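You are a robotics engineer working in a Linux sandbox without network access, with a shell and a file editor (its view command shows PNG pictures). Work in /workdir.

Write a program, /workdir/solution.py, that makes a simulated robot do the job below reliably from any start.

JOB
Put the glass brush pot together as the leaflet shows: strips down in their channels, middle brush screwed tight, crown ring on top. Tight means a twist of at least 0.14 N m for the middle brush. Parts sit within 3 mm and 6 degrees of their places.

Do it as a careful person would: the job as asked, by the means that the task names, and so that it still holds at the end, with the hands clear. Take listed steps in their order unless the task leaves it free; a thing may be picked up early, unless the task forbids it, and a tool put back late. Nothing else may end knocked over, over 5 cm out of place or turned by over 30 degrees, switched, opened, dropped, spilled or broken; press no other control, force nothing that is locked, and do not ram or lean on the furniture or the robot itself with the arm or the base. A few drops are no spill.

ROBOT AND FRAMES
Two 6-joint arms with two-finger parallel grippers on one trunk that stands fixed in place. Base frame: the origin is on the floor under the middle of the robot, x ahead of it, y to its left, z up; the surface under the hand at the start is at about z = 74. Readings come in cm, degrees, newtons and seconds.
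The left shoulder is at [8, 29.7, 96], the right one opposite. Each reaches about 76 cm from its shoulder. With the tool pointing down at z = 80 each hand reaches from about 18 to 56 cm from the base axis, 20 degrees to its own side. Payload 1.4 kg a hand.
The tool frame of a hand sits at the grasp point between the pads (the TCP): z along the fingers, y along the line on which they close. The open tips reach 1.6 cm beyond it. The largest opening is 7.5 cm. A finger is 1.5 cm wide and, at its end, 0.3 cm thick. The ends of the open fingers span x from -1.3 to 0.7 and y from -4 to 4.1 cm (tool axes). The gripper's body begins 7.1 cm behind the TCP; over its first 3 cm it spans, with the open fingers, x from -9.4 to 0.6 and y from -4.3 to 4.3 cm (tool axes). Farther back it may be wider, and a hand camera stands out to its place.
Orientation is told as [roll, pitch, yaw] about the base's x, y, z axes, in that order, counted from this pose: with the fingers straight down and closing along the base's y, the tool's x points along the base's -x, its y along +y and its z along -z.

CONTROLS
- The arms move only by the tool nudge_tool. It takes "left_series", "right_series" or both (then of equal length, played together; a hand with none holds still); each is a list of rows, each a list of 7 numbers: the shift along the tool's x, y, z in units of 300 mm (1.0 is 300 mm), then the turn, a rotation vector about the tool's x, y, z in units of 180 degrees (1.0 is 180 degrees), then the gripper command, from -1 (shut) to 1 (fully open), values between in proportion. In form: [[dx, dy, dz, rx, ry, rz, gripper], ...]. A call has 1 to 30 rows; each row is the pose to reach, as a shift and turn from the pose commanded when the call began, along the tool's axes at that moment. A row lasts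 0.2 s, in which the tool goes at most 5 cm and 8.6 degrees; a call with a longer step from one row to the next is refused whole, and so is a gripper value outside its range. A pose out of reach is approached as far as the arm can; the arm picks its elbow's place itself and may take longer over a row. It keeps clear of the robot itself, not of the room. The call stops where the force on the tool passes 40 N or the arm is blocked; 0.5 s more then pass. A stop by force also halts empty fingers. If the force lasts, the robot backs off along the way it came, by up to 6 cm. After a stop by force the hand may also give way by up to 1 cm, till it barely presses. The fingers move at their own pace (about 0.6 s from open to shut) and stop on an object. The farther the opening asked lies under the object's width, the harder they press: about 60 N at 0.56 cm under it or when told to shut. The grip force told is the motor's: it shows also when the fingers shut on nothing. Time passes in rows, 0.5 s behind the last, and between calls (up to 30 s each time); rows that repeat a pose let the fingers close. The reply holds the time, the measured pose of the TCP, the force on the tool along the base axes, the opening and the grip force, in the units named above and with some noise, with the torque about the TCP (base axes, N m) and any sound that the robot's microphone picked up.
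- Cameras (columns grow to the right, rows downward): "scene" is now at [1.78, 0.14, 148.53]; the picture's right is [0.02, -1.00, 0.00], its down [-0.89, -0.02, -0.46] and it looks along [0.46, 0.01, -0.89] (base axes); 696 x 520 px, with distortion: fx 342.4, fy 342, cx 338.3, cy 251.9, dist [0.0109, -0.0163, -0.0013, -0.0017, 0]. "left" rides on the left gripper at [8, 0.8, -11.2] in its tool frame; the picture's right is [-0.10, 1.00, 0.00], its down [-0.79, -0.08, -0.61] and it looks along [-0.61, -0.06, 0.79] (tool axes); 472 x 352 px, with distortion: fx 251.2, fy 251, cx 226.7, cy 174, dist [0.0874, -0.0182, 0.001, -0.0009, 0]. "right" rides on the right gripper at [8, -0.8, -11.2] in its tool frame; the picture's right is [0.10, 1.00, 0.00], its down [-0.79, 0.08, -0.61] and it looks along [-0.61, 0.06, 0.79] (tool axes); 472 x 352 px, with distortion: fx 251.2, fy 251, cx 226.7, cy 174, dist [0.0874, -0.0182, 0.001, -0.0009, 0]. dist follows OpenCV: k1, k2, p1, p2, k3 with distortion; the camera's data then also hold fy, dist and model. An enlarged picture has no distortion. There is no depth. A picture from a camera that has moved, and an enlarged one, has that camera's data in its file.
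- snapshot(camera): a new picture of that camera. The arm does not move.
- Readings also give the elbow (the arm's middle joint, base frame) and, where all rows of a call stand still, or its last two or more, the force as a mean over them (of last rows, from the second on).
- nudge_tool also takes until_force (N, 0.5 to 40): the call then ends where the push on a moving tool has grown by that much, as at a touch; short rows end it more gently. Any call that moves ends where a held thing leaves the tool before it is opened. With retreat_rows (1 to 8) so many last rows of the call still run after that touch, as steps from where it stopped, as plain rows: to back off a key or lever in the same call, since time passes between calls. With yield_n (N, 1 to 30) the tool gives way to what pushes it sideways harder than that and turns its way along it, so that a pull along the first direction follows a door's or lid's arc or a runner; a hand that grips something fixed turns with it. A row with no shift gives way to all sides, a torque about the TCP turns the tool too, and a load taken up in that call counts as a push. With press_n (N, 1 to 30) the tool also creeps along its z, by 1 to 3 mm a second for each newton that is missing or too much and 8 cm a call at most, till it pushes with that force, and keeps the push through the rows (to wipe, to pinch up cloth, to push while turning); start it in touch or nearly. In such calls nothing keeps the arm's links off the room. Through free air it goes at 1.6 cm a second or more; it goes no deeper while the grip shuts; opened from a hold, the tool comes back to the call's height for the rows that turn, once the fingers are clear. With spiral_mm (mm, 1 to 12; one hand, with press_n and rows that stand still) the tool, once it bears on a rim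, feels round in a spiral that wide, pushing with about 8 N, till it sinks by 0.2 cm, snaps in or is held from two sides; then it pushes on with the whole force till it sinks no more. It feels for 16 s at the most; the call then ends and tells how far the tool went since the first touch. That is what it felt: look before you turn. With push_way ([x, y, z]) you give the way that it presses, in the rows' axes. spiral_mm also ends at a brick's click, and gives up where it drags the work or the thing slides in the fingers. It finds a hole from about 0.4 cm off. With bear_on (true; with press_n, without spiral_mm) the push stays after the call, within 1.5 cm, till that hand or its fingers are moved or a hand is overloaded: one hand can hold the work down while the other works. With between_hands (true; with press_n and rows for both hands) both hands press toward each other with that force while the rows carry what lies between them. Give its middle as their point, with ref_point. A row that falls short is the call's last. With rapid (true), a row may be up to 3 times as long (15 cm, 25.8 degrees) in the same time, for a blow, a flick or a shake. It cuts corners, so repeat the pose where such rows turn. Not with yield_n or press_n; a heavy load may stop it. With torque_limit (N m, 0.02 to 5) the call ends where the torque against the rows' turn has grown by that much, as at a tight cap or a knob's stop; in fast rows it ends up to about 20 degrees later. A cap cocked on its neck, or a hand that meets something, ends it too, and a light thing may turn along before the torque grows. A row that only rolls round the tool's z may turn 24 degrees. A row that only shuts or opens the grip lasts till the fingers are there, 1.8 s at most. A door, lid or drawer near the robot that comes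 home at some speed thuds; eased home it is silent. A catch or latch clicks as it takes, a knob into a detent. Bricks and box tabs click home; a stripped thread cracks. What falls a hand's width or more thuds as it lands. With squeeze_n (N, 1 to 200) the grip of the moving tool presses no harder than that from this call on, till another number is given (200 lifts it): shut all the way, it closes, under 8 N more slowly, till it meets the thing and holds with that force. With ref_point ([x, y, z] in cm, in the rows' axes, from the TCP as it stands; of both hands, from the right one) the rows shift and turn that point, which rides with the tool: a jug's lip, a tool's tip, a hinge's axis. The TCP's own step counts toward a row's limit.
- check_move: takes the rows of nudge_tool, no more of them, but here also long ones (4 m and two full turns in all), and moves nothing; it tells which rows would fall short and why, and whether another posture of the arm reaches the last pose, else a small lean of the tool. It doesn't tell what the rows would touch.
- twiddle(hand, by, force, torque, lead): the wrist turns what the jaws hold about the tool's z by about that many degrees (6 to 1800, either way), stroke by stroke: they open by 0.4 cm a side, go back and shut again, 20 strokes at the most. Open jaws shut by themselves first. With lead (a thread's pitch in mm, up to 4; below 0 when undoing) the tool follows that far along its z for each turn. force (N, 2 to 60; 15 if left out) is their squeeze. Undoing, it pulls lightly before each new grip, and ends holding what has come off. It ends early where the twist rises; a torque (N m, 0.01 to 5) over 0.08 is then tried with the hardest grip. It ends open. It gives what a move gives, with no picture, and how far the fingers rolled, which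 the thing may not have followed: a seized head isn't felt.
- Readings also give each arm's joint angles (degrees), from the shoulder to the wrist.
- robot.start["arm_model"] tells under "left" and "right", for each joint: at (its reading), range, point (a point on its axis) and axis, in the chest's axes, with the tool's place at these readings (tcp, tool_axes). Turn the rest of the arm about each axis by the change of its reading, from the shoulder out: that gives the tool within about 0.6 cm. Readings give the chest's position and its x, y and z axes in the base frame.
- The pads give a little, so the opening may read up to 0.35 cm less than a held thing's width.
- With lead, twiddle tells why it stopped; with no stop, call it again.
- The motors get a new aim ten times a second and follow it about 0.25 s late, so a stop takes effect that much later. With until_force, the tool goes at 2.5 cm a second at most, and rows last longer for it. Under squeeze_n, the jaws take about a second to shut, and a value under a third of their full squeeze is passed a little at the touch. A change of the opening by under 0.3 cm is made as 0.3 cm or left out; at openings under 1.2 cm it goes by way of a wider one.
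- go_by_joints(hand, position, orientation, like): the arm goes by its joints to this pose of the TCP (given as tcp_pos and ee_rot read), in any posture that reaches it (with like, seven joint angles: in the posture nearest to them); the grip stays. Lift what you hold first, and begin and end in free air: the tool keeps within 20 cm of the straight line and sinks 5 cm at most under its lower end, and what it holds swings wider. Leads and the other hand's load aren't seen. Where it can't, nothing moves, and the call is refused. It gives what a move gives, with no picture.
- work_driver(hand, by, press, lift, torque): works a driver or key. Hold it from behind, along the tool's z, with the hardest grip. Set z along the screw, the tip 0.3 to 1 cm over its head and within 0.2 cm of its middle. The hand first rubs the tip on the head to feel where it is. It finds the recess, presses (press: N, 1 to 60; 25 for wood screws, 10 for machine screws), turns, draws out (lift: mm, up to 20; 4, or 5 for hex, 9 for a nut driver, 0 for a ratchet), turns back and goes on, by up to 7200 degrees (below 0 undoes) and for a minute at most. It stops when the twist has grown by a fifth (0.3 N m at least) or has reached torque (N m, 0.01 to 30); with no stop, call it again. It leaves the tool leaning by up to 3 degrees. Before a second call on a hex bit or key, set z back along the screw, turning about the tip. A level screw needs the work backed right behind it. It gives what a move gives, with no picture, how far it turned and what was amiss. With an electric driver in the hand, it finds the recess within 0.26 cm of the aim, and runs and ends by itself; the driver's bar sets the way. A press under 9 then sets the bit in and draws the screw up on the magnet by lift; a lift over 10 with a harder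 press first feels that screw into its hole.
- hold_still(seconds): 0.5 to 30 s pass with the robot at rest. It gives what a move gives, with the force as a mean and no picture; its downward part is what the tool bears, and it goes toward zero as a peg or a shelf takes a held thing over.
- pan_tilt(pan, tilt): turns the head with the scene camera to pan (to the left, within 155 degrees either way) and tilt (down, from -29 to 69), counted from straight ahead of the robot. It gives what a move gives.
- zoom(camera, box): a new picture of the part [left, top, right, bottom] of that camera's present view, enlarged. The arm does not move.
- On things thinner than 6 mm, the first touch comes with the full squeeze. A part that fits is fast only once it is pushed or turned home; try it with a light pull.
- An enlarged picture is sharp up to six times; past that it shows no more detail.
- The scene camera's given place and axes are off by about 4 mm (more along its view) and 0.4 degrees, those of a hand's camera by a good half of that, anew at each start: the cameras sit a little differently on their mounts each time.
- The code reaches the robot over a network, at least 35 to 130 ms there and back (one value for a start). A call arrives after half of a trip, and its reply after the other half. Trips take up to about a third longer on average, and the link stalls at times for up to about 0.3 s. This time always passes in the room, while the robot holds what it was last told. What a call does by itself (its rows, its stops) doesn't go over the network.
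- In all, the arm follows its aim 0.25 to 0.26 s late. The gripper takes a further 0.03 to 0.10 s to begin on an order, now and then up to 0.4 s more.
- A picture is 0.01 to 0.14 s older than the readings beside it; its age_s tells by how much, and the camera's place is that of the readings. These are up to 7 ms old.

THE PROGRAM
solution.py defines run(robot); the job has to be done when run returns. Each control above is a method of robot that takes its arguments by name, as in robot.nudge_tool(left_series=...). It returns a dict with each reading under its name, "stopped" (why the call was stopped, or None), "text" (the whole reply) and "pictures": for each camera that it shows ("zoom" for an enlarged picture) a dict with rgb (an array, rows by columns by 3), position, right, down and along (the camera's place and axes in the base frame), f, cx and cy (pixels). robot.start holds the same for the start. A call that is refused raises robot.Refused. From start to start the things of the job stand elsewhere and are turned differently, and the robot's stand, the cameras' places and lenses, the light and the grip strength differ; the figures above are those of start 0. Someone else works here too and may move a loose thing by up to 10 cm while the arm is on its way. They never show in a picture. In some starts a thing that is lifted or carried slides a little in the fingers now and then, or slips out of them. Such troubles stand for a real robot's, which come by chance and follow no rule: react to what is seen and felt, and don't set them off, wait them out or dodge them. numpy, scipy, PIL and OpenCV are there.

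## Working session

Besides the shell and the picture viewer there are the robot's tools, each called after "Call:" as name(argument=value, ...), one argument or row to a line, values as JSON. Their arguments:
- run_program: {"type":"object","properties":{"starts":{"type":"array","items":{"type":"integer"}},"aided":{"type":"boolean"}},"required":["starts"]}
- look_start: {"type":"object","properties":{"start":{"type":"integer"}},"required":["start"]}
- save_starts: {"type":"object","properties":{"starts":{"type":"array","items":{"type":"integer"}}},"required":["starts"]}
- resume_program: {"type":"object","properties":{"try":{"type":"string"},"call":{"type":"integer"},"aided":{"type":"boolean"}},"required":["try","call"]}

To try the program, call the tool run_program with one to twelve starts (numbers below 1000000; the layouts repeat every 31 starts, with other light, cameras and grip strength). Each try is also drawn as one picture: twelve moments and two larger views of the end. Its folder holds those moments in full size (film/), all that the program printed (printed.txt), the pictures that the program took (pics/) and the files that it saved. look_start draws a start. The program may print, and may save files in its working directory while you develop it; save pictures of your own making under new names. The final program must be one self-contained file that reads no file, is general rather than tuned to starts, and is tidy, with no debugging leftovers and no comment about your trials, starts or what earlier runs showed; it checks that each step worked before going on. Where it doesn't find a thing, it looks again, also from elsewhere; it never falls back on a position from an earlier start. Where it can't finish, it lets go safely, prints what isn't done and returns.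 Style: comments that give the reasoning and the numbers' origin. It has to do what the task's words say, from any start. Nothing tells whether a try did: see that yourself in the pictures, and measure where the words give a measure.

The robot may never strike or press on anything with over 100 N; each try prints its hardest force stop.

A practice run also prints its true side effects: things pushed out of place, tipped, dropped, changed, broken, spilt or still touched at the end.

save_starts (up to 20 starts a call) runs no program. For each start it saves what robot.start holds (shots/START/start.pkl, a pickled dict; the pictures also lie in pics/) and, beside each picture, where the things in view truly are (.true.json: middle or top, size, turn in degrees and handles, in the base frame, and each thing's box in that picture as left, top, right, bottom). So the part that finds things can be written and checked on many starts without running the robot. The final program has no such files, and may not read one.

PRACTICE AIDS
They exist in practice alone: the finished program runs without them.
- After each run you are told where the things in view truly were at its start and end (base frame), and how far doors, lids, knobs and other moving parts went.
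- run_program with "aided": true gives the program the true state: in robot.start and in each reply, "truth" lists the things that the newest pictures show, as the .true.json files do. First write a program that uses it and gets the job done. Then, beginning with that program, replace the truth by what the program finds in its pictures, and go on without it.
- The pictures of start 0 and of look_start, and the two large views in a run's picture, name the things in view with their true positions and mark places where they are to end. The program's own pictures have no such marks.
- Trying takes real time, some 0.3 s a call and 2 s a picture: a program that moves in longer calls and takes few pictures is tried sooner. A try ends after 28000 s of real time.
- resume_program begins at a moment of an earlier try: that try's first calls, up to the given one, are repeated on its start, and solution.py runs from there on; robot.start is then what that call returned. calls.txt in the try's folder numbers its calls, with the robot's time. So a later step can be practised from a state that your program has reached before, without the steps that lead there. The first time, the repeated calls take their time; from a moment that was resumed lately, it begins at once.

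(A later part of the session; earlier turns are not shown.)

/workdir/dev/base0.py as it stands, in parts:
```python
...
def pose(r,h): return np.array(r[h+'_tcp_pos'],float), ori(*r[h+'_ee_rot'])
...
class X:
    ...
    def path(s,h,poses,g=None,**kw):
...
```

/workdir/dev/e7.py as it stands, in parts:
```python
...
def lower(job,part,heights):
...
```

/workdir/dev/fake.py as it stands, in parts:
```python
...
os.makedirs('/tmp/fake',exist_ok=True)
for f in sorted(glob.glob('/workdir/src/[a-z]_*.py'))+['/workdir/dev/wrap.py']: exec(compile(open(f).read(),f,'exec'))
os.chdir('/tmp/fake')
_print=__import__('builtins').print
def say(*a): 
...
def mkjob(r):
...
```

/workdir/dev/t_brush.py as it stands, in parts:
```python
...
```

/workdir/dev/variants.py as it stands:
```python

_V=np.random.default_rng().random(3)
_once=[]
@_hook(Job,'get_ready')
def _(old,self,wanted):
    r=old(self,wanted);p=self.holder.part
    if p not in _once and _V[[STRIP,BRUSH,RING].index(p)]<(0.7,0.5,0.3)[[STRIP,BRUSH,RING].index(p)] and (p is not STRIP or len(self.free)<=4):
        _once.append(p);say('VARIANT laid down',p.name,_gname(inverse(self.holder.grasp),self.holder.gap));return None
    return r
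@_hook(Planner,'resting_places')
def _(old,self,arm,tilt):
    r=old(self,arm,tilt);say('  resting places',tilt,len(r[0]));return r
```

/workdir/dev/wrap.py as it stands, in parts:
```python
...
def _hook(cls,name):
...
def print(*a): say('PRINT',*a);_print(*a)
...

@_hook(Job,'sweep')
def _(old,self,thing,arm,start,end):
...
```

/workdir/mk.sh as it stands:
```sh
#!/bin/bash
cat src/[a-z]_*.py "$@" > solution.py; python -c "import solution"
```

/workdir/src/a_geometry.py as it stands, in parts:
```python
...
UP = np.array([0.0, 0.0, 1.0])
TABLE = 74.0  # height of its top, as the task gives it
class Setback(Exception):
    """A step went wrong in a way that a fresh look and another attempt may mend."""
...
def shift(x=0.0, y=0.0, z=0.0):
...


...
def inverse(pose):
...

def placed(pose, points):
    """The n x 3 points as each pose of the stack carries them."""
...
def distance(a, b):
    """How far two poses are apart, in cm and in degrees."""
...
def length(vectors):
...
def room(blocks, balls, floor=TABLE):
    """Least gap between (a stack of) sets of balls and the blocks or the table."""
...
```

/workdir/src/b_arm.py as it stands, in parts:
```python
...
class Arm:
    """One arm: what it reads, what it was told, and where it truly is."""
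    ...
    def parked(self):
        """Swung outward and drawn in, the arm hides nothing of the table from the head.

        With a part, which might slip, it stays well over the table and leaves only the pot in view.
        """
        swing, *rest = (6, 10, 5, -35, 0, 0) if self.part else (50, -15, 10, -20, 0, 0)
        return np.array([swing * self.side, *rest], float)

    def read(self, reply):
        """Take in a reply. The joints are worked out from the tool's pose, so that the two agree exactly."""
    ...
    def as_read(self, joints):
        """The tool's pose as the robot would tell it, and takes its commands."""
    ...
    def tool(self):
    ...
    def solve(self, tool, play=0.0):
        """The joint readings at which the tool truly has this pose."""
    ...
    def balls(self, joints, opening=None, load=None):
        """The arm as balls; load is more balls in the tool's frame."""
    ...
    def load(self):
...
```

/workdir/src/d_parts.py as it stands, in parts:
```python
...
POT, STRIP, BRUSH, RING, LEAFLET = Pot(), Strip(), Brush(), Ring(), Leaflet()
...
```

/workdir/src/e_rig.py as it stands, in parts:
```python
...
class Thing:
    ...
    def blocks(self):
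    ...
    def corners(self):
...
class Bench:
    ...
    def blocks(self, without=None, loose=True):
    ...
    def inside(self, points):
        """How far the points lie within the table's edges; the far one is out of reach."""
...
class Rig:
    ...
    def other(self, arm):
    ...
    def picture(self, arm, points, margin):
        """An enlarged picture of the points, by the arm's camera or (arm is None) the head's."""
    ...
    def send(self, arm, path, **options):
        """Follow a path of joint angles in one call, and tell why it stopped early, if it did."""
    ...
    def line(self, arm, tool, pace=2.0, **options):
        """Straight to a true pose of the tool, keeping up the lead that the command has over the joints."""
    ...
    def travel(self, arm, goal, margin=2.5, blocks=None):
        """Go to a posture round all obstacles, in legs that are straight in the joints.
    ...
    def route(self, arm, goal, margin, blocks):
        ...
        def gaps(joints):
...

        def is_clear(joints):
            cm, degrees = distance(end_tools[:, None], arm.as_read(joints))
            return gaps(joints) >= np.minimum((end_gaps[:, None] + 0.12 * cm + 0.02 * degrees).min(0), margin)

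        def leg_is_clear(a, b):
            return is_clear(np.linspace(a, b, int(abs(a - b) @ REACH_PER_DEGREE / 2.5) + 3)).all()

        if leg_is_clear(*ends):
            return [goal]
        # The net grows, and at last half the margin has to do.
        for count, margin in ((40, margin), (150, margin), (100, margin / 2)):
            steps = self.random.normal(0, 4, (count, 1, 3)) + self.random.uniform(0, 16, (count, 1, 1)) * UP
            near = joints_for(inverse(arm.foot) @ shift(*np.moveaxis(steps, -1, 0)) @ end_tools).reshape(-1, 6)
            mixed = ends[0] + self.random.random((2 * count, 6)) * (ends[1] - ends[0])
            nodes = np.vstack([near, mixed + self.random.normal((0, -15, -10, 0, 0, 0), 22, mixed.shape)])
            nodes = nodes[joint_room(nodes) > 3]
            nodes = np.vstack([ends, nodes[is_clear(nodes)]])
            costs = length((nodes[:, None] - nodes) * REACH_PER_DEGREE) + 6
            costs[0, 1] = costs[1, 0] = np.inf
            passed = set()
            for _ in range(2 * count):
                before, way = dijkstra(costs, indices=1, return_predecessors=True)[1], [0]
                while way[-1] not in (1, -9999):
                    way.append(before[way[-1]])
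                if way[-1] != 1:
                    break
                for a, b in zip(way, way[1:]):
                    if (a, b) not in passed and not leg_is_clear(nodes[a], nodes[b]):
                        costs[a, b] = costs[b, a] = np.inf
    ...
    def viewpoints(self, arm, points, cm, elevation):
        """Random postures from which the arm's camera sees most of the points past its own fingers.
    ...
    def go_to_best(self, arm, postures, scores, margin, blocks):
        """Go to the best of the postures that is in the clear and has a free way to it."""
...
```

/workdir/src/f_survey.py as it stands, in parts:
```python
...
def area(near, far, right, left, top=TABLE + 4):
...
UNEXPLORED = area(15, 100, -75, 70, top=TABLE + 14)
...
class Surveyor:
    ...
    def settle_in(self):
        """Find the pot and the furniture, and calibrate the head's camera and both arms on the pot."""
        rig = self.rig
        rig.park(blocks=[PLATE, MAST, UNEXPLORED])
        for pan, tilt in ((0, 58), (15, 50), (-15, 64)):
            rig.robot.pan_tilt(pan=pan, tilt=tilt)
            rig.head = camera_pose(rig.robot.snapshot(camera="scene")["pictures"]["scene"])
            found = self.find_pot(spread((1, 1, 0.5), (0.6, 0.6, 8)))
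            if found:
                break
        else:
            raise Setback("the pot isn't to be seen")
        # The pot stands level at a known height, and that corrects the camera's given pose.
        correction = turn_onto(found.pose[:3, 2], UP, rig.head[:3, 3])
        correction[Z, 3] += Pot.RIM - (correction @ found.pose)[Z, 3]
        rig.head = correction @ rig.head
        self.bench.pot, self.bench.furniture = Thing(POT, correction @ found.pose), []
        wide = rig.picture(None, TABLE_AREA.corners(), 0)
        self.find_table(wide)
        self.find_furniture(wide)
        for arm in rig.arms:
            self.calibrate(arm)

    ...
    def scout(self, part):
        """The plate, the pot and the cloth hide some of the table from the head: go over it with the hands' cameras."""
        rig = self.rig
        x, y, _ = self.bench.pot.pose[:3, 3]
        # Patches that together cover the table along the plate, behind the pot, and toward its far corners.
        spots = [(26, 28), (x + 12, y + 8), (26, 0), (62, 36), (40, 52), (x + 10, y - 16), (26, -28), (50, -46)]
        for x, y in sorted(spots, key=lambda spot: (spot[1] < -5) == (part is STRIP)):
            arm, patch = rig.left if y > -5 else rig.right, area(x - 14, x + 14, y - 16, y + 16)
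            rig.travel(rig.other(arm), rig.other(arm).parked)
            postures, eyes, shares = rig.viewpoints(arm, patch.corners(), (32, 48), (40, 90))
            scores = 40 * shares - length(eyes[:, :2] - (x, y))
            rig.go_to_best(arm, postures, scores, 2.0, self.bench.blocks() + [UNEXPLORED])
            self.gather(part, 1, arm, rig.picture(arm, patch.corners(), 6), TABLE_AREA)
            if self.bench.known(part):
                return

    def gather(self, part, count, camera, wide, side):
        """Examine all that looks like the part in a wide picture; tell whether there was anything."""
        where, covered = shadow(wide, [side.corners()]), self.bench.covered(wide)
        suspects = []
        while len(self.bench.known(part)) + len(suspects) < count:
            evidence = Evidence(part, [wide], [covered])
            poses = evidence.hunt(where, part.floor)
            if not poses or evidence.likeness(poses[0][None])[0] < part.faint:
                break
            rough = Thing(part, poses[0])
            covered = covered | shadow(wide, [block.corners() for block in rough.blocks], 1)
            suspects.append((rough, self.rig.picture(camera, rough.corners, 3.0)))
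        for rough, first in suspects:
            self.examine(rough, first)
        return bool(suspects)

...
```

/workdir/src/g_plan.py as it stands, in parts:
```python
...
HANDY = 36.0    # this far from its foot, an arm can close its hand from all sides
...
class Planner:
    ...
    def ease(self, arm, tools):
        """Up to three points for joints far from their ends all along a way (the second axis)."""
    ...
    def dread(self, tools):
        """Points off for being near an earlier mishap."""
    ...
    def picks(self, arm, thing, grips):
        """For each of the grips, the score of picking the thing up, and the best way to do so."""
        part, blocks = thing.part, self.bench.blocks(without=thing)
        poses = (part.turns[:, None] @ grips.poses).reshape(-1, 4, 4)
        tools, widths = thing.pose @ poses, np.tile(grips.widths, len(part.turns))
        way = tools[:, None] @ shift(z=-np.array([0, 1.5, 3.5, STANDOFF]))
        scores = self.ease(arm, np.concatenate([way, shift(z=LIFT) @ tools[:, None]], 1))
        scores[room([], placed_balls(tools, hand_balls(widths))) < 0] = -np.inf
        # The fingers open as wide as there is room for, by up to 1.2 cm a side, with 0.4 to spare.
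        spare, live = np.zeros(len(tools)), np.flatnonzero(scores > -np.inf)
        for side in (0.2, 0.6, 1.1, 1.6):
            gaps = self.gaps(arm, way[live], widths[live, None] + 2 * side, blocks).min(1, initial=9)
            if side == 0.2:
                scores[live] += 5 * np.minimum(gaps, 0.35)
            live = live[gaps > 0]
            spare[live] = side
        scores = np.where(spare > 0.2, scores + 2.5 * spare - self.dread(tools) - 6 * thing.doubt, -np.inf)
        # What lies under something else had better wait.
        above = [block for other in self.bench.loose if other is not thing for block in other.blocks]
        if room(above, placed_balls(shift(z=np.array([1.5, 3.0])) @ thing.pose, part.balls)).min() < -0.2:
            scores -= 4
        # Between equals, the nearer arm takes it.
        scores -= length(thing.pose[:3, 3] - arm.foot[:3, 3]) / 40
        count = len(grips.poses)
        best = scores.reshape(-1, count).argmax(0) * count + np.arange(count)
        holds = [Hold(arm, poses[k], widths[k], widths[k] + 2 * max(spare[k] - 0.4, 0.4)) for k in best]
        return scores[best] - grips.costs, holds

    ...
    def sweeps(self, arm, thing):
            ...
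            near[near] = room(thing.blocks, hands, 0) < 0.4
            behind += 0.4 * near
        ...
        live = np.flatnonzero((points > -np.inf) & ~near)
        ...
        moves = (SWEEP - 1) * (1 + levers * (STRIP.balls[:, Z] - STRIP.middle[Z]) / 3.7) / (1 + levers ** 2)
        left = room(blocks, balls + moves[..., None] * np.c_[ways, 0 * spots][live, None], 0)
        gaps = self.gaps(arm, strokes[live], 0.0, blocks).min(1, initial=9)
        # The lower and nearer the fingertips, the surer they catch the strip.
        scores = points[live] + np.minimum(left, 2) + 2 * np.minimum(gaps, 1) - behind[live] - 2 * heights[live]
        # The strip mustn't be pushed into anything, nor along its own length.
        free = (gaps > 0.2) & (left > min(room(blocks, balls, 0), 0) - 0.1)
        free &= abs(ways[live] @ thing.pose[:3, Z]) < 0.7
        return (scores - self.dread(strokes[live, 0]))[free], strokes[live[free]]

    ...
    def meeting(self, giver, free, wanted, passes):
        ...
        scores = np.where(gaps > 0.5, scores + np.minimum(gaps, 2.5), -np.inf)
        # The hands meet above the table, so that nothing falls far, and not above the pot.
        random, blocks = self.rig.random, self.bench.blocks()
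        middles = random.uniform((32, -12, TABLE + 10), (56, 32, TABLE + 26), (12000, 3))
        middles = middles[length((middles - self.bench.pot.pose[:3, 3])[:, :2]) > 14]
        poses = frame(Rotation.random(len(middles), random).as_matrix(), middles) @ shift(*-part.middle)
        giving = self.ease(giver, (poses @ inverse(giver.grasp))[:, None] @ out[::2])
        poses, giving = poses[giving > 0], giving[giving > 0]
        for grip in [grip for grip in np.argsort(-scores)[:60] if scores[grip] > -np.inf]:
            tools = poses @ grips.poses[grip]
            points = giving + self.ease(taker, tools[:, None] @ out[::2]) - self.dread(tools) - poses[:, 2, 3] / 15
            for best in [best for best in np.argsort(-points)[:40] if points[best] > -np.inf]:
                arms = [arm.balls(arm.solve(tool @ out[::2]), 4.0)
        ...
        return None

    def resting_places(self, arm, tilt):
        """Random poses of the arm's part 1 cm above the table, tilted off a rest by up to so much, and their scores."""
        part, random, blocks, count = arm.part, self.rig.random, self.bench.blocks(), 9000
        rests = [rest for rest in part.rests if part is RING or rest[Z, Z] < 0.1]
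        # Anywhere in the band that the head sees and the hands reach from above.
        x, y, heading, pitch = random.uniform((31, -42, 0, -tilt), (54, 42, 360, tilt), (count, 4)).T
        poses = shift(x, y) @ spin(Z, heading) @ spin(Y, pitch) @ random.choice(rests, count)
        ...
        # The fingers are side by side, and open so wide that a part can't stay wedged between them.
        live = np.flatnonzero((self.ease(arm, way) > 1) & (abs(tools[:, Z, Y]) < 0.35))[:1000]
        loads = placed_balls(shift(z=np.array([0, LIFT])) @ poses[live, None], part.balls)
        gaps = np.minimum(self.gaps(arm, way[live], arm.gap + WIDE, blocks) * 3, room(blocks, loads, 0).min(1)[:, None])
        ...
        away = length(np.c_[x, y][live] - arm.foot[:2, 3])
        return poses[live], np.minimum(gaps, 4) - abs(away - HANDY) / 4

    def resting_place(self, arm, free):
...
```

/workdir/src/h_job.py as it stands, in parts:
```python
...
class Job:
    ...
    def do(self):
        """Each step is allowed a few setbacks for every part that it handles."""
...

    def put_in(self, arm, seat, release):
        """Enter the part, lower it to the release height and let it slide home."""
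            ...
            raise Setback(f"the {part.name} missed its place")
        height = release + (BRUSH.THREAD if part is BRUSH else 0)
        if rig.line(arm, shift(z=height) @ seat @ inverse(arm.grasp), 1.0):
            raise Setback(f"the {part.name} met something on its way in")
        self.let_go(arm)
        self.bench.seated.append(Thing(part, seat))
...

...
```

```bash
cd /workdir && cat > dev/t_moves.py <<'E'
from dev.lib import *
for r in sys.argv[1:]:
    L=log(r);last=None
    for e in L:
        P=[t for t in e['truth'] or [] if t['name']=='brush pot']
        if P:
            v=np.r_[P[0]['centre'][:2],P[0]['yaw']]
            if last is not None and (abs(v-last)>(0.15,0.15,1.5)).any(): print(r,e['n'],e['kind'],v-last);last=v
            if last is None: last=v
E
./py dev/t_moves.py $(ls runs | grep -E '^02[12]')
cat > dev/t_laid.py <<'E'
from dev.lib import *
import os,re
for r in sorted(os.listdir('runs')):
    if r[:3]<'019' : continue
    ns=[int(m.group(1)) for m in re.finditer(r'\[(\d+) [^\n]*\] LAY DOWN',open(f'runs/{r}/trace.txt').read())]
    if not ns: continue
    L=log(r)
    for n in ns:
        S=[e for e in L if e['kind']=='send' and n<e['n']<n+14]
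        k=[i for i,e in enumerate(S) if e['opening']>0 and i and S[i-1]['opening']==0 and S[i-1]['arm']==e['arm']]
        if not k: continue
        k=k[0];part=[e for e in L if e['kind']=='recognise' and e['n']<=n][-1]['part'];w={'STRIP':'brush strip','BRUSH':'middle brush','RING':'crown ring'}[part]
        start=pickle.load(open('shots/0/start.pkl','rb'));p=Arm(S[k]['arm'],start).as_read(S[k]['q'])[:3,3]
        near=lambda e:min(((length(np.array(t['centre'])-p),t['centre'],t['tilt']) for t in e['truth'] if t['name']==w),default=None)
        print(r,n,part,near(S[k-1])[1:],near(S[k])[1:],near(S[min(k+2,len(S)-1)])[1:])
E
./py dev/t_laid.py; ./py -c "
from dev.lib import *
a=Arm('left',pickle.load(open('shots/0/start.pkl','rb')))
for q in ((6,10,5,-35,0,0),(-8,14,5,-35,0,0),(-10,20,0,-40,0,0)): print(a.as_read(np.array(q,float))[:3,2:].T)"
```

```text
021_start32 237 send [1.6 1.1 1. ]
021_start40 38 send [ 8.7 -3.8 -3. ]
022_start63 456 send [ 0.5  0.5 -3. ]
022_start63 457 send [-0.6  0.1 -1. ]
019_start18 427 BRUSH ([39.3, -17.4, 77.1], 86) ([39.3, -17.7, 76.5], 90) ([39.3, -17.7, 76.5], 90)
020_start19 373 BRUSH ([41.3, -20.0, 77.7], 89) ([42.1, -18.4, 76.9], 97) ([42.3, -18.1, 76.9], 95)
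020_start50 423 BRUSH ([41.7, -20.0, 77.4], 89) ([41.5, -19.3, 76.5], 90) ([41.5, -19.3, 76.5], 90)
021_start35 503 RING ([44.6, -31.9, 76.6], 1) ([44.7, -31.8, 76.4], 3) ([44.7, -31.8, 76.4], 3)
021_start39 361 BRUSH ([31.1, -19.0, 77.5], 92) ([29.9, -19.6, 76.6], 90) ([29.5, -19.6, 76.5], 90)
021_start39 518 RING ([41.3, -41.0, 76.8], 1) ([41.5, -41.3, 75.9], 0) ([41.5, -41.3, 75.9], 0)
021_start40 702 RING ([37.2, -10.9, 76.8], 0) ([37.3, -10.9, 75.5], 0) ([37.3, -10.9, 75.5], 0)
021_start42 517 RING ([31.9, -0.1, 76.7], 1) ([32.0, -0.2, 75.5], 0) ([32.0, -0.2, 75.5], 0)
022_start62 163 STRIP ([34.9, 21.8, 76.1], 90) ([34.5, 21.6, 75.5], 90) ([34.5, 21.6, 75.5], 90)
022_start64 207 STRIP ([34.2, -6.0, 79.2], 61) ([37.8, -4.8, 75.1], 90) ([37.8, -4.8, 75.1], 90)
022_start64 494 BRUSH ([37.9, -10.7, 77.3], 88) ([38.2, -10.4, 76.5], 90) ([38.2, -10.4, 76.5], 90)
022_start68 184 STRIP ([42.1, -37.7, 79.2], 62) ([38.0, -36.7, 75.7], 90) ([38.0, -36.7, 75.7], 90)
022_start68 411 STRIP ([33.5, 11.8, 77.1], 90) ([33.3, 11.5, 75.7], 90) ([33.3, 11.5, 75.7], 90)
022_start68 502 BRUSH ([31.5, -38.5, 77.1], 89) ([32.2, -38.2, 76.5], 90) ([32.2, -38.2, 76.5], 90)
022_start69 169 STRIP ([31.1, 4.7, 77.1], 90) ([31.5, 5.3, 75.7], 90) ([31.5, 5.3, 75.7], 90)
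022_start69 446 BRUSH ([33.0, -4.2, 77.9], 87) ([32.1, -4.9, 76.5], 90) ([32.1, -4.8, 76.5], 90)
022_start72 171 STRIP ([32.6, 41.2, 76.2], 91) ([32.4, 40.9, 75.1], 90) ([32.4, 40.9, 75.1], 90)
022_start72 409 BRUSH ([31.2, -11.2, 77.5], 87) ([31.6, -10.6, 76.5], 90) ([31.6, -10.6, 76.5], 90)
022_start75 459 BRUSH ([35.5, -32.4, 77.8], 87) ([35.4, -31.8, 76.5], 90) ([35.4, -31.8, 76.5], 90)
022_start76 176 STRIP ([34.3, 5.9, 76.0], 89) ([34.5, 5.1, 75.1], 90) ([34.5, 5.1, 75.1], 90)
022_start77 207 STRIP ([31.7, 3.8, 76.6], 90) ([29.3, 4.8, 75.7], 90) ([29.3, 4.8, 75.7], 90)
022_start77 447 BRUSH ([40.8, -27.9, 78.3], 88) ([40.3, -27.3, 77.5], 81) ([40.1, -27.2, 77.5], 81)
022_start77 584 RING ([31.8, 5.2, 76.8], 0) ([31.6, 5.4, 75.5], 0) ([31.6, 5.4, 75.5], 0)
022_start78 175 STRIP ([37.1, -11.4, 76.5], 90) ([37.1, -11.4, 75.7], 90) ([37.1, -11.4, 75.7], 90)
022_start80 167 STRIP ([33.6, 5.9, 76.2], 90) ([32.8, 5.6, 75.1], 90) ([32.8, 5.6, 75.1], 90)
022_start80 453 BRUSH ([33.2, -7.0, 77.4], 87) ([20.0, -2.4, 5.4], 89) ([20.5, -2.8, 7.1], 90)
022_start81 170 STRIP ([43.3, -22.5, 78.9], 67) ([42.1, -22.6, 76.2], 95) ([42.1, -22.6, 76.2], 95)
022_start81 395 BRUSH ([33.2, -42.0, 77.3], 90) ([33.2, -41.9, 77.1], 88) ([33.2, -41.9, 77.1], 88)
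[[ 0.34  0.04 -0.94]
 [41.69 33.75 97.37]]
[[ 0.27 -0.04 -0.96]
 [41.55 25.   95.  ]]
[[ 0.34 -0.06 -0.94]
 [45.58 23.02 93.98]]
```

```bash
cd /workdir && awk -F'[][ ]' '$2>=440 && $2<=470' runs/022_start63/trace.txt | cut -c1-220; echo; awk -F'[][ ]' '$2>=226 && $2<=242' runs/021_start32/trace.txt | cut -c1-220; ./py -c "
from dev.lib import *
for r,a,b in(('022_start63',452,462),('021_start32',233,240)):
  for e in log(r):
    if e['kind']=='send' and a<=e['n']<=b: print(e['n'],e['arm'],len(e['path']),e['q'].round(),e['force'],e['torque'],e['gap'],e['stopped'],[(t['centre'],t['yaw'],t['tilt']) for t in e['truth'] if t['name'] in('brush pot','middle brush')])
"
```

```text
[441 t646 r1488 c149]   POT NOT SEEN left
[443 t646 r1493 c150]   recog BRUSH [ 0.05  0.08 -0.01] [-0.5 -1.3  1.4] share 0.73 [155.  72. 129.] like 22.20 sd [0.03 0.03 0.02]
[443 t646 r1493 c150]   held off seat [-0.09  0.27  1.8 ] [-1.2 -2.   1.9] vs truth [-0.05  0.11  0.1 ]
[444 t649 r1497 c150]   reach right 1 calls, off [-0.03 -0.01 -0.06] 0.47 F [-5.3 -3.  -4.5] misses []
[446 t649 r1501 c150]   recog BRUSH [-0.07  0.06  0.08] [0.1 0.  0. ] share 0.69 [158.  64.] like 27.33 sd [0.03 0.06 0.02]
[446 t649 r1501 c150]   held off seat [-0.04  0.15  0.61] [ 0.4 -0.2 -0.2] vs truth [-0.21  0.13  0.21]
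[447 t649 r1504 c151]   pot now [-0.01  0.01  0.  ] [-0.  -0.   0.1] share 0.55 tried 181.00
[448 t650 r1506 c151]     step [ 0.05 -0.03  0.32]
[449 t651 r1507 c151]     step [0.04 0.01 0.15]
[450 t652 r1509 c151]     step [-0.07  0.05 -0.2 ]
[451 t652 r1510 c151]     step [-0.   -0.07 -0.5 ]
[455 t655 r1520 c151]   recog BRUSH [-0.64  0.34  0.01] [1.3 2.4 0.2] share 0.68 [156.  54.] like 25.97 sd [0.04 0.08 0.02]
[455 t655 r1520 c151]   held off seat [ 0.12  0.01 -1.12] [0.5 0.4 0.3] vs truth [-0.22  0.16  0.08]
[455 t655 r1520 c151]   ENTERED
[458 t662 r1533 c151]   released at 0.00
[461 t667 r1541 c151]   pot now [0.34 0.49 0.  ] [-0.  -0.  -3.8] share 0.66 tried 280.00
[462 t667 r1543 c151] SEATS middle brush [] 0.73/72/0.40
[465 t670 r1548 c152]   pot now [-0.  0.  0.] [-0. -0. -0.] share 0.75 tried 257.00
[466 t670 r1549 c152] SEATS middle brush [] 0.73/72/0.39
[468 t674 r1555 c152]   pot now [-0. -0. -0.] [ 0. -0.  0.] share 0.59 tried 249.00
[469 t675 r1556 c152]   reach right 1 calls, off [ 0.2  -0.02  0.29] 0.82 F [ 6.9 -1.6  2.4] misses []
[470 t677 r1558 c152]   reach right 1 calls, off [-0.    0.02  0.03] 0.32 F [ 0.3 -0.4  0.9] misses []

[226 t297 r1010 c70]   recog STRIP [-0.68 -0.31 -0.1 ] [ 6.6 -2.2 -4.9] share 0.23 [ 7. 32.] like -1.81 sd [0.08 0.47 0.51]
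[226 t297 r1010 c70] PRINT Setback: the strip isn't where it was.
[230 t306 r1026 c70]   pot now [-0.   -0.02  0.  ] [-0.  0.  0.] share 0.91 tried 309.00
[231 t306 r1030 c72] SEATS strip [2, 4, 5] 1.00/30/-0.15 0.97/33/-0.00 0.00/0/0.00 1.00/32/0.04 0.00/0/0.00 0.00/0/0.00
[233 t314 r1045 c73] TAKE  right STRIP [37.88 -9.47 89.5 ] w1.3 z12.2 lean75 open 3.70 q [  7.   6.  41. -76.  23. -76.]
[236 t316 r1053 c73]   recog STRIP [ 0.29 -1.07 -1.72] [52.1 -4.4 -3.5] share 0.85 [38. 13.] like 4.52 sd [0.1  0.45 0.27]
[237 t320 r1060 c73]    ! nudge_tool stopped in row 12 (right hand): the force on the tool passed its limit at 41 N (the readings are from after the stop); the commanded pose is now the measured one 
[237 t320 r1060 c73]   reach right 1 calls, off [-3.64 -3.52  9.4 ] 12.21 F [-0.2 -1.4  0.1] misses []
[237 t320 r1060 c73] PRINT Setback: the right arm is held back.
452 right 5 [  21.    4.   28. -104.  -14.   -8.] [-0.3 -0.4  2.9] [-0.08  0.34  0.  ] 3.1 None [([52.2, -15.3, 82.1], -172.0, 0), ([52.5, -15.4, 96.8], 131.0, 0)]
453 right 4 [  21.    4.   29. -105.  -14.   -8.] [-2.3 -1.8  2.6] [-0.05  0.19  0.01] 3.1 None [([52.2, -15.3, 82.1], -172.0, 0), ([52.6, -15.4, 96.8], 131.0, 1)]
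456 right 15 [  22.   17.   40. -143.  -16.   -7.] [-11.   -3.8  13.7] [-0.51  0.12  0.03] 3.1 None [([52.7, -14.8, 82.7], -175.0, 4), ([53.6, -14.9, 92.6], 129.0, 6)]
457 right 1 [  22.   21.   42. -132.  -14.   -8.] [0.  0.9 0.7] [-0.04 -0.08 -0.04] 4.51 None [([52.1, -14.7, 82.1], -176.0, 0), ([52.1, -14.7, 83.9], 154.0, 0)]
458 right 5 [  24.    9.   54. -130.  -16.  -10.] [ 2.4  0.7 -0.9] [ 0.   -0.03  0.03] 4.51 None [([52.1, -14.7, 82.1], -176.0, 0), ([52.1, -14.7, 83.9], 155.0, 0)]
459 right 9 [-50. -16.  11. -21.   1.  -0.] [ 0.   1.2 -2.8] [-0.08  0.01 -0.06] 4.51 None [([52.1, -14.7, 82.1], -176.0, 0), ([52.1, -14.7, 83.9], 155.0, 0)]
460 left 12 [ 50. -15.  11. -20.  -0.   0.] [ 0.8  0.4 -0.5] [ 0.04 -0.03  0.07] 4.47 None [([52.1, -14.7, 82.1], -176.0, 0), ([52.1, -14.7, 83.9], 155.0, 0)]
233 left 4 [ -61.   15.   41. -109.   23.  -31.] [-0.8  2.5  1.3] [ 0.06  0.04 -0.06] 0.29 None [([52.2, -15.3, 82.1], -172.0, 0), ([31.7, -37.8, 76.6], 150.0, 89)]
234 right 8 [  3.  -6.  39. -61.  25. -71.] [-1.5 -1.  -0.3] [-0.05  0.03  0.05] 3.71 None [([52.2, -15.3, 82.1], -172.0, 0), ([31.7, -37.8, 76.6], 150.0, 89)]
237 right 16 [ -1.  34.  17. -49.  62. -56.] [-0.2 -1.4  0.1] [ 0.11 -0.02  0.07] 3.71 stopped in row 12 (right hand): the force on the tool passed its limit at 41 N (the readings are from after the stop); the commanded pose is now the measured one [([53.8, -14.2, 82.1], -171.0, 0), ([31.7, -37.8, 76.6], 150.0, 89)]
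238 right 6 [ -8.  35.   8. -29.  60. -41.] [-1.2  2.1 -0.3] [ 0.    0.01 -0.02] 3.71 None [([53.8, -14.2, 82.1], -171.0, 0), ([31.7, -37.8, 76.6], 150.0, 89)]
239 left 4 [ -60.   14.   40. -107.   23.  -31.] [ 1.2 -0.6 -0.7] [-0.01 -0.01 -0.02] 0.29 None [([53.8, -14.2, 82.1], -171.0, 0), ([31.7, -37.8, 76.6], 150.0, 89)]
240 right 8 [-48. -17.  12. -22.  -1.  -2.] [ 0.1  0.3 -1.8] [-0.03 -0.07  0.02] 3.71 None [([53.8, -14.2, 82.1], -171.0, 0), ([31.7, -37.8, 76.6], 150.0, 89)]
```

```bash
cd /workdir && cat > dev/t_down.py <<'E'
from dev.lib import *
import os,re
start=pickle.load(open('shots/0/start.pkl','rb'));arms={n:Arm(n,start) for n in('left','right')}
rows=[]
for r in sorted(os.listdir('runs')):
    if r[:3]<'017' or not os.path.exists(f'runs/{r}/log.pkl'): continue
    ns=[int(m.group(1)) for m in re.finditer(r'\[(\d+) [^\n]*\]   ENTERED',open(f'runs/{r}/trace.txt').read())]
    L=log(r)
    for n in ns:
        S=[e for e in L if e['kind']=='send' and e['n']==n+1]
        if not S: continue
        e=S[0];a=arms[e['arm']];part=[x for x in L if x['kind']=='recognise' and x['n']<=n][-1]['part']
        lag=(a.as_read(e['q'])-a.as_read(e['path'][-1]-e['aim0']+e['q0']))[:3,3]
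        P=[t for t in e['truth'] if t['name']=='brush pot']
        rows.append((part,r,n,lag,e['force'],P[0]['tilt'] if P else -1,(a.as_read(e['path'][-1])-a.as_read(e['aim0']))[2,3]))
for p in('STRIP','BRUSH','RING'):
    R=[x for x in rows if x[0]==p];R.sort(key=lambda x:-length(x[3]));print(p,len(R),np.percentile([length(x[3]) for x in R],(50,90,97)))
    for x in R[:9]: print('  ',*x[1:])
E
./py dev/t_down.py
```

```text
STRIP 335 [0.14 0.4  0.56]
   022_start69 423 [-0.03  0.    1.02] [-0.1  0.3  1.3] 0 -8.91878736082559
   022_start80 222 [ 0.19 -0.04  0.83] [-0.2  0.1  1.1] 0 -9.109846021165993
   018_start18 140 [ 0.05 -0.05  0.78] [-2.4  2.5  3.6] 0 -8.340742052554987
   021_start39 112 [ 0.01 -0.08  0.78] [-4.1  6.6  3.5] 0 -8.285391968753302
   019_start18 111 [ 0.1  -0.1   0.76] [-5.4  5.5  4.2] 0 -8.450538992359313
   019_start18 264 [0.01 0.05 0.74] [-10.4  -2.2   5.5] 0 -6.58643813661277
   018_start9 312 [ 0.01 -0.1   0.59] [-1.6 -0.7  0.6] 0 -8.026490210615606
   019_start18 408 [-0.03  0.07  0.57] [ 3.1 -0.8  1.7] 0 -7.607163317135701
   018_start2 392 [ 0.01 -0.07  0.57] [1.5 0.1 4.2] 0 -8.186457730742973
BRUSH 48 [0.2  0.58 5.39]
   022_start63 455 [2.43 0.58 8.16] [-11.   -3.8  13.7] 4 -12.912911625498566
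   018_start13 493 [ 0.8  -0.06  8.19] [-15.9  -6.3  32.7] 0 -12.537892674278496
   019_start20 530 [0.04 0.1  1.29] [0.  0.  0.6] 0 -11.962619544794705
   018_start9 427 [ 0.15 -0.06  0.71] [-0.1  0.1  2.1] 0 -10.66342651654142
   022_start81 439 [ 0.04 -0.    0.61] [-0.3 -0.5  1.5] 0 -11.855029509496148
   022_start62 410 [0.07 0.04 0.57] [-0.5  0.2  0.6] 0 -12.027245004901857
   022_start78 462 [-0.11 -0.08  0.55] [-4.5 -1.5  2.4] 0 -11.940021775863187
   020_start19 423 [0.   0.15 0.47] [-0.4  0.1  1.6] 0 -11.699302188798043
   018_start11 404 [ 0.05 -0.1   0.42] [-1.8  0.8  0.6] 0 -11.898372976421001
RING 48 [0.13 0.29 0.86]
   018_start12 599 [ 0.04 -0.1   0.94] [7.7 5.  5.1] 0 -0.9618553422154719
   017_start16 533 [0.12 0.06 0.86] [-0.7 -0.5  1. ] 0 -0.8873416016155886
   019_start37 577 [0.18 0.08 0.82] [2.1 0.9 5.5] 0 -0.8186884796490403
   019_start33 618 [ 0.04 -0.    0.4 ] [0.  0.1 0. ] 0 -0.5809465640733009
   019_start18 593 [ 0.25  0.04 -0.16] [ 3.6  1.4 -0.2] 0 -0.4624749714977412
   019_start20 640 [ 0.25 -0.02  0.15] [1.9 0.5 2.8] 0 -0.5082958819903496
   022_start62 518 [ 0.1  -0.03 -0.23] [ 0.6  1.  -0.9] 0 -0.3647087219114411
   018_start11 503 [ 0.04 -0.01  0.24] [-1.9  0.3  0.4] 0 -0.7114866976303205
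   019_start17 540 [ 0.1  -0.06  0.21] [1.  0.6 0. ] 0 -0.9365966045584599
```

```bash
cd /workdir && cat > /tmp/e6.py <<'E'
from dev.ed import *
# staged lowering
sub('h','''    def put_in(self, arm, seat, release):''','''    def lower(self, arm, seat, release):
        """Take the entered part down, 2 cm a call: one that catches is pressed the harder, the farther the command runs."""
        def height():
            return (inverse(seat) @ arm.tool @ arm.grasp)[Z, 3]

        lead, calls = arm.aim - arm.joints, int(abs(height() - release) / 2) + 1
        for heights in np.linspace(height(), release, 3 * calls + 1)[1:].reshape(calls, 3):
            stopped = self.rig.send(arm, lead + arm.solve(shift(z=heights) @ seat @ inverse(arm.grasp)))
            # Friction alone leaves the hand up to 1.3 behind.
            lag = height() - heights[-1]
            if stopped or (lag > 1.5 and height() > arm.part.entry - 5):
                raise Setback(f"the {arm.part.name} met something on its way in")
            # This far in, it binds only because the hand cants it, and slides home once it is let go.
            if lag > 1.5:
                self.rig.line(arm, shift(z=lag) @ arm.tool)
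                return

    def put_in(self, arm, seat, release):''')
sub('h','''        height = release + (BRUSH.THREAD if part is BRUSH else 0)
        if rig.line(arm, shift(z=height) @ seat @ inverse(arm.grasp), 1.0):
            raise Setback(f"the {part.name} met something on its way in")
''','''        self.lower(arm, seat, release + (BRUSH.THREAD if part is BRUSH else 0))
''')
# routes
sub('e','''        def is_clear(joints):
            cm, degrees = distance(end_tools[:, None], arm.as_read(joints))
            return gaps(joints) >= np.minimum((end_gaps[:, None] + 0.12 * cm + 0.02 * degrees).min(0), margin)
''','''        # A load may slip: it keeps 10 cm within the table's edges, or as far as at the ends.
        within = min(self.bench.inside(end_tools[:, :3, 3]).min() - 1, 10) if arm.part else None

        def is_clear(joints):
            tools = arm.as_read(joints)
            cm, degrees = distance(end_tools[:, None], tools)
            clear = gaps(joints) >= np.minimum((end_gaps[:, None] + 0.12 * cm + 0.02 * degrees).min(0), margin)
            return clear if within is None else clear & (self.bench.inside(tools[:, :3, 3]) > within)
''')
sub('e','''        # The net grows, and at last half the margin has to do.
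        for count, margin in ((40, margin), (150, margin), (100, margin / 2)):
            steps = self.random.normal(0, 4, (count, 1, 3)) + self.random.uniform(0, 16, (count, 1, 1)) * UP
''','''        # The net begins as a ladder above either end, and grows; at last any way with half the margin has to do.
        for count, margin, within in ((0, margin, within), (40, margin, within), (150, margin, within),
                                      (100, margin / 2, None)):
            steps = self.random.normal(0, 4, (count, 1, 3)) + self.random.uniform(0, 16, (count, 1, 1)) * UP
            steps = np.concatenate([steps, np.arange(3, 27, 3)[:, None, None] * UP])
''')
sub('e','for _ in range(2 * count):','for _ in range(60 + 2 * count):')
sub('b','swing, *rest = (6, 10, 5, -35, 0, 0) if self.part','swing, *rest = (-4, 16, 0, -38, 0, 0) if self.part')
# planner
sub('g','''        left = room(blocks, balls + moves[..., None] * np.c_[ways, 0 * spots][live, None], 0)
''','''        moved = balls + moves[..., None] * np.c_[ways, 0 * spots][live, None]
        left = room(blocks, moved, 0)
''')
sub('g','''        # The strip mustn't be pushed into anything, nor along its own length.
        free = (gaps > 0.2) & (left > min(room(blocks, balls, 0), 0) - 0.1)
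''','''        # The strip mustn't be pushed into anything, close to the table's edge, or along its own length.
        free = (gaps > 0.2) & (left > min(room(blocks, balls, 0), 0) - 0.1)
        free &= self.bench.inside(moved.mean(1)) > min(self.bench.inside(balls.mean(0)), 6)
''')
sub('g','''        # The hands meet above the table, so that nothing falls far, and not above the pot.
''','''        # The hands meet low over the table and well within its edges, in case the part falls, and not over the pot.
''')
sub('g','''        poses, giving = poses[giving > 0], giving[giving > 0]
''','''        giving += np.minimum(self.bench.inside(middles), 16) / 3 - middles[:, Z] / 15
        poses, giving = poses[giving > -np.inf], giving[giving > -np.inf]
''')
sub('g','''self.dread(tools) - poses[:, 2, 3] / 15
''','''self.dread(tools)
''')
sub('g','''        live = np.flatnonzero((self.ease(arm, way) > 1) & (abs(tools[:, Z, Y]) < 0.35))[:1000]
''','''        live = (self.ease(arm, way) > 1) & (abs(tools[:, Z, Y]) < 0.35)
        # As it is let go, a part may roll or topple by 4 cm.
        within = self.bench.inside(placed(poses, part.corners)).min(1)
        live = np.flatnonzero(live & (within > 4))[:1000]
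''')
sub('g','''        return poses[live], np.minimum(gaps, 4) - abs(away - HANDY) / 4
''','''        return poses[live], np.minimum(gaps, 4) + np.minimum(within[live], 10) / 2 - abs(away - HANDY) / 4
''')
sub('g','random.uniform((31, -42, 0, -tilt), (54, 42, 360, tilt), (count, 4)).T','random.uniform((31, -45, 0, -tilt), (56, 45, 360, tilt), (count, 4)).T')
sub('g','self.bench.blocks(), 9000','self.bench.blocks(), 12000')
# survey
sub('f','''            suspects.append((rough, self.rig.picture(camera, rough.corners, 3.0)))
''','''            # What would lie beyond the table's edges is some other thing of that colour.
            if self.bench.inside(placed(rough.pose, [part.middle])[0]) > -3:
                suspects.append((rough, self.rig.picture(camera, rough.corners, 3.0)))
''')
cut('f','''        rig = self.rig
        x, y, _ = self.bench.pot.pose[:3, 3]
        # Patches''','''            self.gather(part, 1, arm''','''        rig, (near, right, left) = self.rig, self.bench.edges
        x, y, _ = self.bench.pot.pose[:3, 3]
        # Patches that together cover the table along the plate, behind the pot, and toward its far corners.
        spots = [(near + 8, left - 18), (x + 12, y + 8), (near + 8, y), (near + 38, left - 16), (x + 10, y - 16),
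                 (near + 8, y - 28), (near + 24, right + 16)]
        for x, y in sorted(spots, key=lambda spot: (spot[1] < -5) == (part is STRIP)):
            arm, patch = rig.left if y > -5 else rig.right, area(x - 14, x + 14, y - 16, y + 16)
            rig.travel(rig.other(arm), rig.other(arm).parked)
            postures, eyes, shares = rig.viewpoints(arm, patch.corners(), (32, 48), (40, 90))
            scores = 40 * shares - length(eyes[:, :2] - (x, y))
            try:
                rig.go_to_best(arm, postures, scores, 2.0, self.bench.blocks() + [UNEXPLORED])
            except Setback as why:
                print(f"A patch of the table is left out: {why}.")
                continue
''')
E
./py /tmp/e6.py; awk 'length>120{print FILENAME": "FNR": "length}' src/*.py;  ./py -c "
from dev.lib import *
a=Arm('left',pickle.load(open('shots/0/start.pkl','rb')))
for q in ((6,10,5,-35,0,0),(-4,16,0,-38,0,0)): print(a.as_read(np.array(q,float))[:3,2:].T)"; time ./py dev/t_lay.py 022_start75:199 022_start63:537 022_start64:634 022_start80:453
```

```text
src/h_job.py: 251: 124
[[ 0.34  0.04 -0.94]
 [41.69 33.75 97.37]]
[[ 0.37 -0.03 -0.93]
 [45.31 27.25 96.46]]
022_start75:199 place [ 32.1  -19.86  76.71] from [  62.   36.   17. -112.   12.  107.] to [ 53.  33.  12. -26. -23.  48.] gaps [5.64 5.1 ] cpu 7
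    2 25
022_start75:199 place [ 33.26 -10.52  76.71] from [  62.   36.   17. -112.   12.  107.] to [   5.    4.   53.  -66.   28. -108.] gaps [5.64 3.87] cpu 4
    3 1
022_start63:537 place [ 44.99 -43.06  76.55] from [ -7.  54. -29. -45. -20. -42.] to [ -12.   59.  -43.  -11.  -29. -100.] gaps [1.43 3.5 ] cpu 22
    2 0
022_start63:537 place [ 45.42 -42.34  76.55] from [ -7.  54. -29. -45. -20. -42.] to [ -6.  41. -10. -45. -25. -61.] gaps [1.43 3.12] cpu 20
    2 0
022_start64:634 place [ 46.8  -37.22  76.55] from [-14.  49. -21. -48. -24. -41.] to [ -9.  15.  30. -65.  23.  54.] gaps [4.46 1.2 ] cpu 22
    1 0
022_start64:634 place [ 46.54 -38.24  76.55] from [-14.  49. -21. -48. -24. -41.] to [-19.  25.  16. -34.  29. 107.] gaps [4.46 2.18] cpu 14
    1 0
022_start80:453 place [ 47.99 -26.35  77.51] from [  4.  51. -24. -39. -24.   7.] to [ -0.  49. -28. -17. -19. -68.] gaps [4.95 4.68] cpu 23
    1 0
022_start80:453 place [ 45.06 -26.57  77.51] from [  4.  51. -24. -39. -24.   7.] to [ -1.  13.  33. -63. -20. -97.] gaps [4.95 4.99] cpu 24
    1 0
real	2m47.484s
user	2m44.405s
sys	0m3.213s
```

```bash
cd /workdir && cat > /tmp/e7.py <<'E'
from dev.ed import *
sub('h','''        """Take the entered part down, 2 cm a call: one that catches is pressed the harder, the farther the command runs."""
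''','''        """Take the entered part down by 2 cm a call, so that the command never runs far ahead of one that catches."""
''')
E
./py /tmp/e7.py; cat > dev/t_tiers.py <<'E'
import sys
ARGS=sys.argv[1:];__name__='x';exec(open('/workdir/dev/fake.py').read())
_dj=dijkstra;SZ=[]
def dijkstra(c,**k): SZ.append(len(c));return _dj(c,**k)
ST=[]
@_hook(Rig,'route')
def _(old,self,arm,goal,margin,blocks):
    SZ.clear();t=_time.process_time()
    try: r=old(self,arm,goal,margin,blocks)
    except Setback: r=None;raise
    finally: ST.append((bool(arm.part),len(dict.fromkeys(SZ)),_time.process_time()-t,r is None))
    return r
MEET=[]
@_hook(Planner,'meeting')
def _(old,self,*a):
    r=old(self,*a);MEET.append(r and (round(float(self.bench.inside(placed(r[0],[STRIP.middle])[0]))),round(placed(r[0],[STRIP.middle])[0,2]-74)));return r
for r in ARGS:
    job=mkjob(r);ST.clear();MEET.clear()
    try: job.do()
    except Exception: say(traceback.format_exc())
    S=np.array(ST)
    _print(r,len(job.bench.seated),'loaded tiers',np.bincount(S[S[:,0]>0,1].astype(int),minlength=5),'empty',np.bincount(S[S[:,0]==0,1].astype(int),minlength=5),'cpu %.0f'%S[:,2].sum(),'fails',S[:,3].sum(),MEET,flush=True)
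E
(./py dev/t_tiers.py 022_start80 021_start40 021_start43 022_start76 022_start78 > /tmp/a.txt 2>&1 &  ./py dev/t_tiers.py 022_start63 022_start64 022_start75 022_start69 022_start72 > /tmp/b.txt 2>&1; wait); cat /tmp/a.txt /tmp/b.txt
```

```text
[266 t343 c38] LAY DOWN
022_start80 8 loaded tiers [ 0 11  1  0  0] empty [103   4   0   0   0] cpu 7 fails 0.0 [(20, 23), (10, 20), (14, 24)]
021_start40 8 loaded tiers [ 4 11  0  0  0] empty [95  6  2  0  0] cpu 14 fails 0.0 [(18, 25), (10, 19), (10, 26), (9, 25), (8, 15), (1, 15), (15, 12)]
021_start43 8 loaded tiers [1 9 1 0 0] empty [99  4  0  0  0] cpu 7 fails 0.0 [(15, 14), (20, 25), (17, 19)]
022_start76 8 loaded tiers [3 7 1 0 0] empty [87  4  0  0  0] cpu 6 fails 0.0 [(20, 19), (22, 15), (0, 11)]
022_start78 8 loaded tiers [4 8 0 0 0] empty [90  7  0  0  0] cpu 7 fails 0.0 [(21, 17), (15, 24), (22, 11), (8, 21)]
022_start63 8 loaded tiers [ 3 11  0  0  0] empty [90  7  0  0  0] cpu 6 fails 0.0 [(19, 16), (18, 17), (21, 13), (27, 12), (20, 12), (9, 22)]
022_start64 8 loaded tiers [ 2 12  0  0  0] empty [92  5  1  1  1] cpu 48 fails 1.0 [(18, 12), (22, 16), (19, 21), (14, 11), (15, 18), (21, 14)]
022_start75 8 loaded tiers [4 9 1 0 0] empty [93  4  0  0  1] cpu 45 fails 1.0 [(31, 22), (18, 14), (17, 15), (17, 15), (23, 24), (21, 10)]
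022_start69 8 loaded tiers [3 9 0 0 0] empty [90  7  0  0  0] cpu 6 fails 0.0 [(8, 20), (22, 23), (12, 16), (20, 19)]
022_start72 8 loaded tiers [3 9 0 0 0] empty [87  8  2  0  0] cpu 10 fails 0.0 [(18, 10), (22, 23), (15, 19), (11, 16)]
```

```bash
cd /workdir && cat > /tmp/e8.py <<'E'
from dev.ed import *
sub('g','''        middles = middles[length((middles - self.bench.pot.pose[:3, 3])[:, :2]) > 14]
''','''        middles = middles[(length((middles - self.bench.pot.pose[:3, 3])[:, :2]) > 14) & (self.bench.inside(middles) > 6)]
''')
sub('g','''        middles = middles[(length((middles - self.bench.pot.pose[:3, 3])[:, :2]) > 14) & (self.bench.inside(middles) > 6)]
''','''        middles = middles[length((middles - self.bench.pot.pose[:3, 3])[:, :2]) > 14]
        middles = middles[self.bench.inside(middles) > 6]
''')
sub('g','(56, 32, TABLE + 26), (12000, 3))','(56, 32, TABLE + 26), (15000, 3))')
sub('/workdir/dev/wrap.py','''@_hook(Job,'sweep')''','''@_hook(Surveyor,'find_table')
def _(old,self,wide): old(self,wide);say('EDGES',np.round(self.bench.edges,1))
@_hook(Job,'lower')
def _(old,self,arm,seat,release): old(self,arm,seat,release);say('  lowered to',(inverse(seat)@arm.tool@arm.grasp)[:3,3],'for',release,'F',arm.force)
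@_hook(Job,'sweep')''')
E
./py /tmp/e8.py; (./py dev/t_tiers.py 022_start80 021_start40 022_start76 > /tmp/a.txt 2>&1 &  ./py dev/t_tiers.py 021_start43  022_start78 018_start9 > /tmp/b.txt 2>&1; wait); cat /tmp/a.txt /tmp/b.txt; ./mk.sh dev/wrap.py dev/variants.py
```

```text
[271 t342 c29] LAY DOWN
022_start80 8 loaded tiers [ 1 11  0  0  0] empty [100   5   0   0   0] cpu 6 fails 0.0 [(21, 24), (7, 22), (16, 19)]
021_start40 8 loaded tiers [ 3 12  0  0  0] empty [98  7  0  0  0] cpu 7 fails 0.0 [(15, 25), (12, 24), (15, 25), (10, 20), (8, 21), (11, 25), (16, 12)]
022_start76 8 loaded tiers [2 8 1 0 0] empty [85  4  0  0  0] cpu 4 fails 0.0 [(15, 13), (18, 17), (9, 25)]
021_start43 8 loaded tiers [2 9 1 0 0] empty [94  4  3  0  0] cpu 9 fails 0.0 [(17, 15), (21, 25), (20, 14), (18, 12)]
022_start78 8 loaded tiers [ 2 10  0  0  0] empty [89  6  0  0  0] cpu 6 fails 0.0 [(14, 25), (14, 24), (23, 19), (20, 25)]
018_start9 8 loaded tiers [ 3 10  0  0  0] empty [89  6  2  0  0] cpu 8 fails 0.0 [(21, 21), (17, 24), (17, 21), (16, 25), (17, 11)]
```

```bash
cd /workdir && ls && wc -l solution.py src/*.py && cat mk.sh dev/variants.py
```

```text
dev
k0.py
mk.sh
mont.py
pics
py
runs
shots
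solution.py
src
src_bak1
src_bak2
src_bak3
src_bak4
src_bak5
start0
t.py
view
  2564 solution.py
   197 src/a_geometry.py
   184 src/b_arm.py
   411 src/c_vision.py
   284 src/d_parts.py
   286 src/e_rig.py
   402 src/f_survey.py
   291 src/g_plan.py
   351 src/h_job.py
  4970 total
#!/bin/bash
cat src/[a-z]_*.py "$@" > solution.py; python -c "import solution"

_V=np.random.default_rng().random(3)
_once=[]
@_hook(Job,'get_ready')
def _(old,self,wanted):
    r=old(self,wanted);p=self.holder.part
    if p not in _once and _V[[STRIP,BRUSH,RING].index(p)]<(0.7,0.5,0.3)[[STRIP,BRUSH,RING].index(p)] and (p is not STRIP or len(self.free)<=4):
        _once.append(p);say('VARIANT laid down',p.name,_gname(inverse(self.holder.grasp),self.holder.gap));return None
    return r
@_hook(Planner,'resting_places')
def _(old,self,arm,tilt):
    r=old(self,arm,tilt);say('  resting places',tilt,len(r[0]));return r
```

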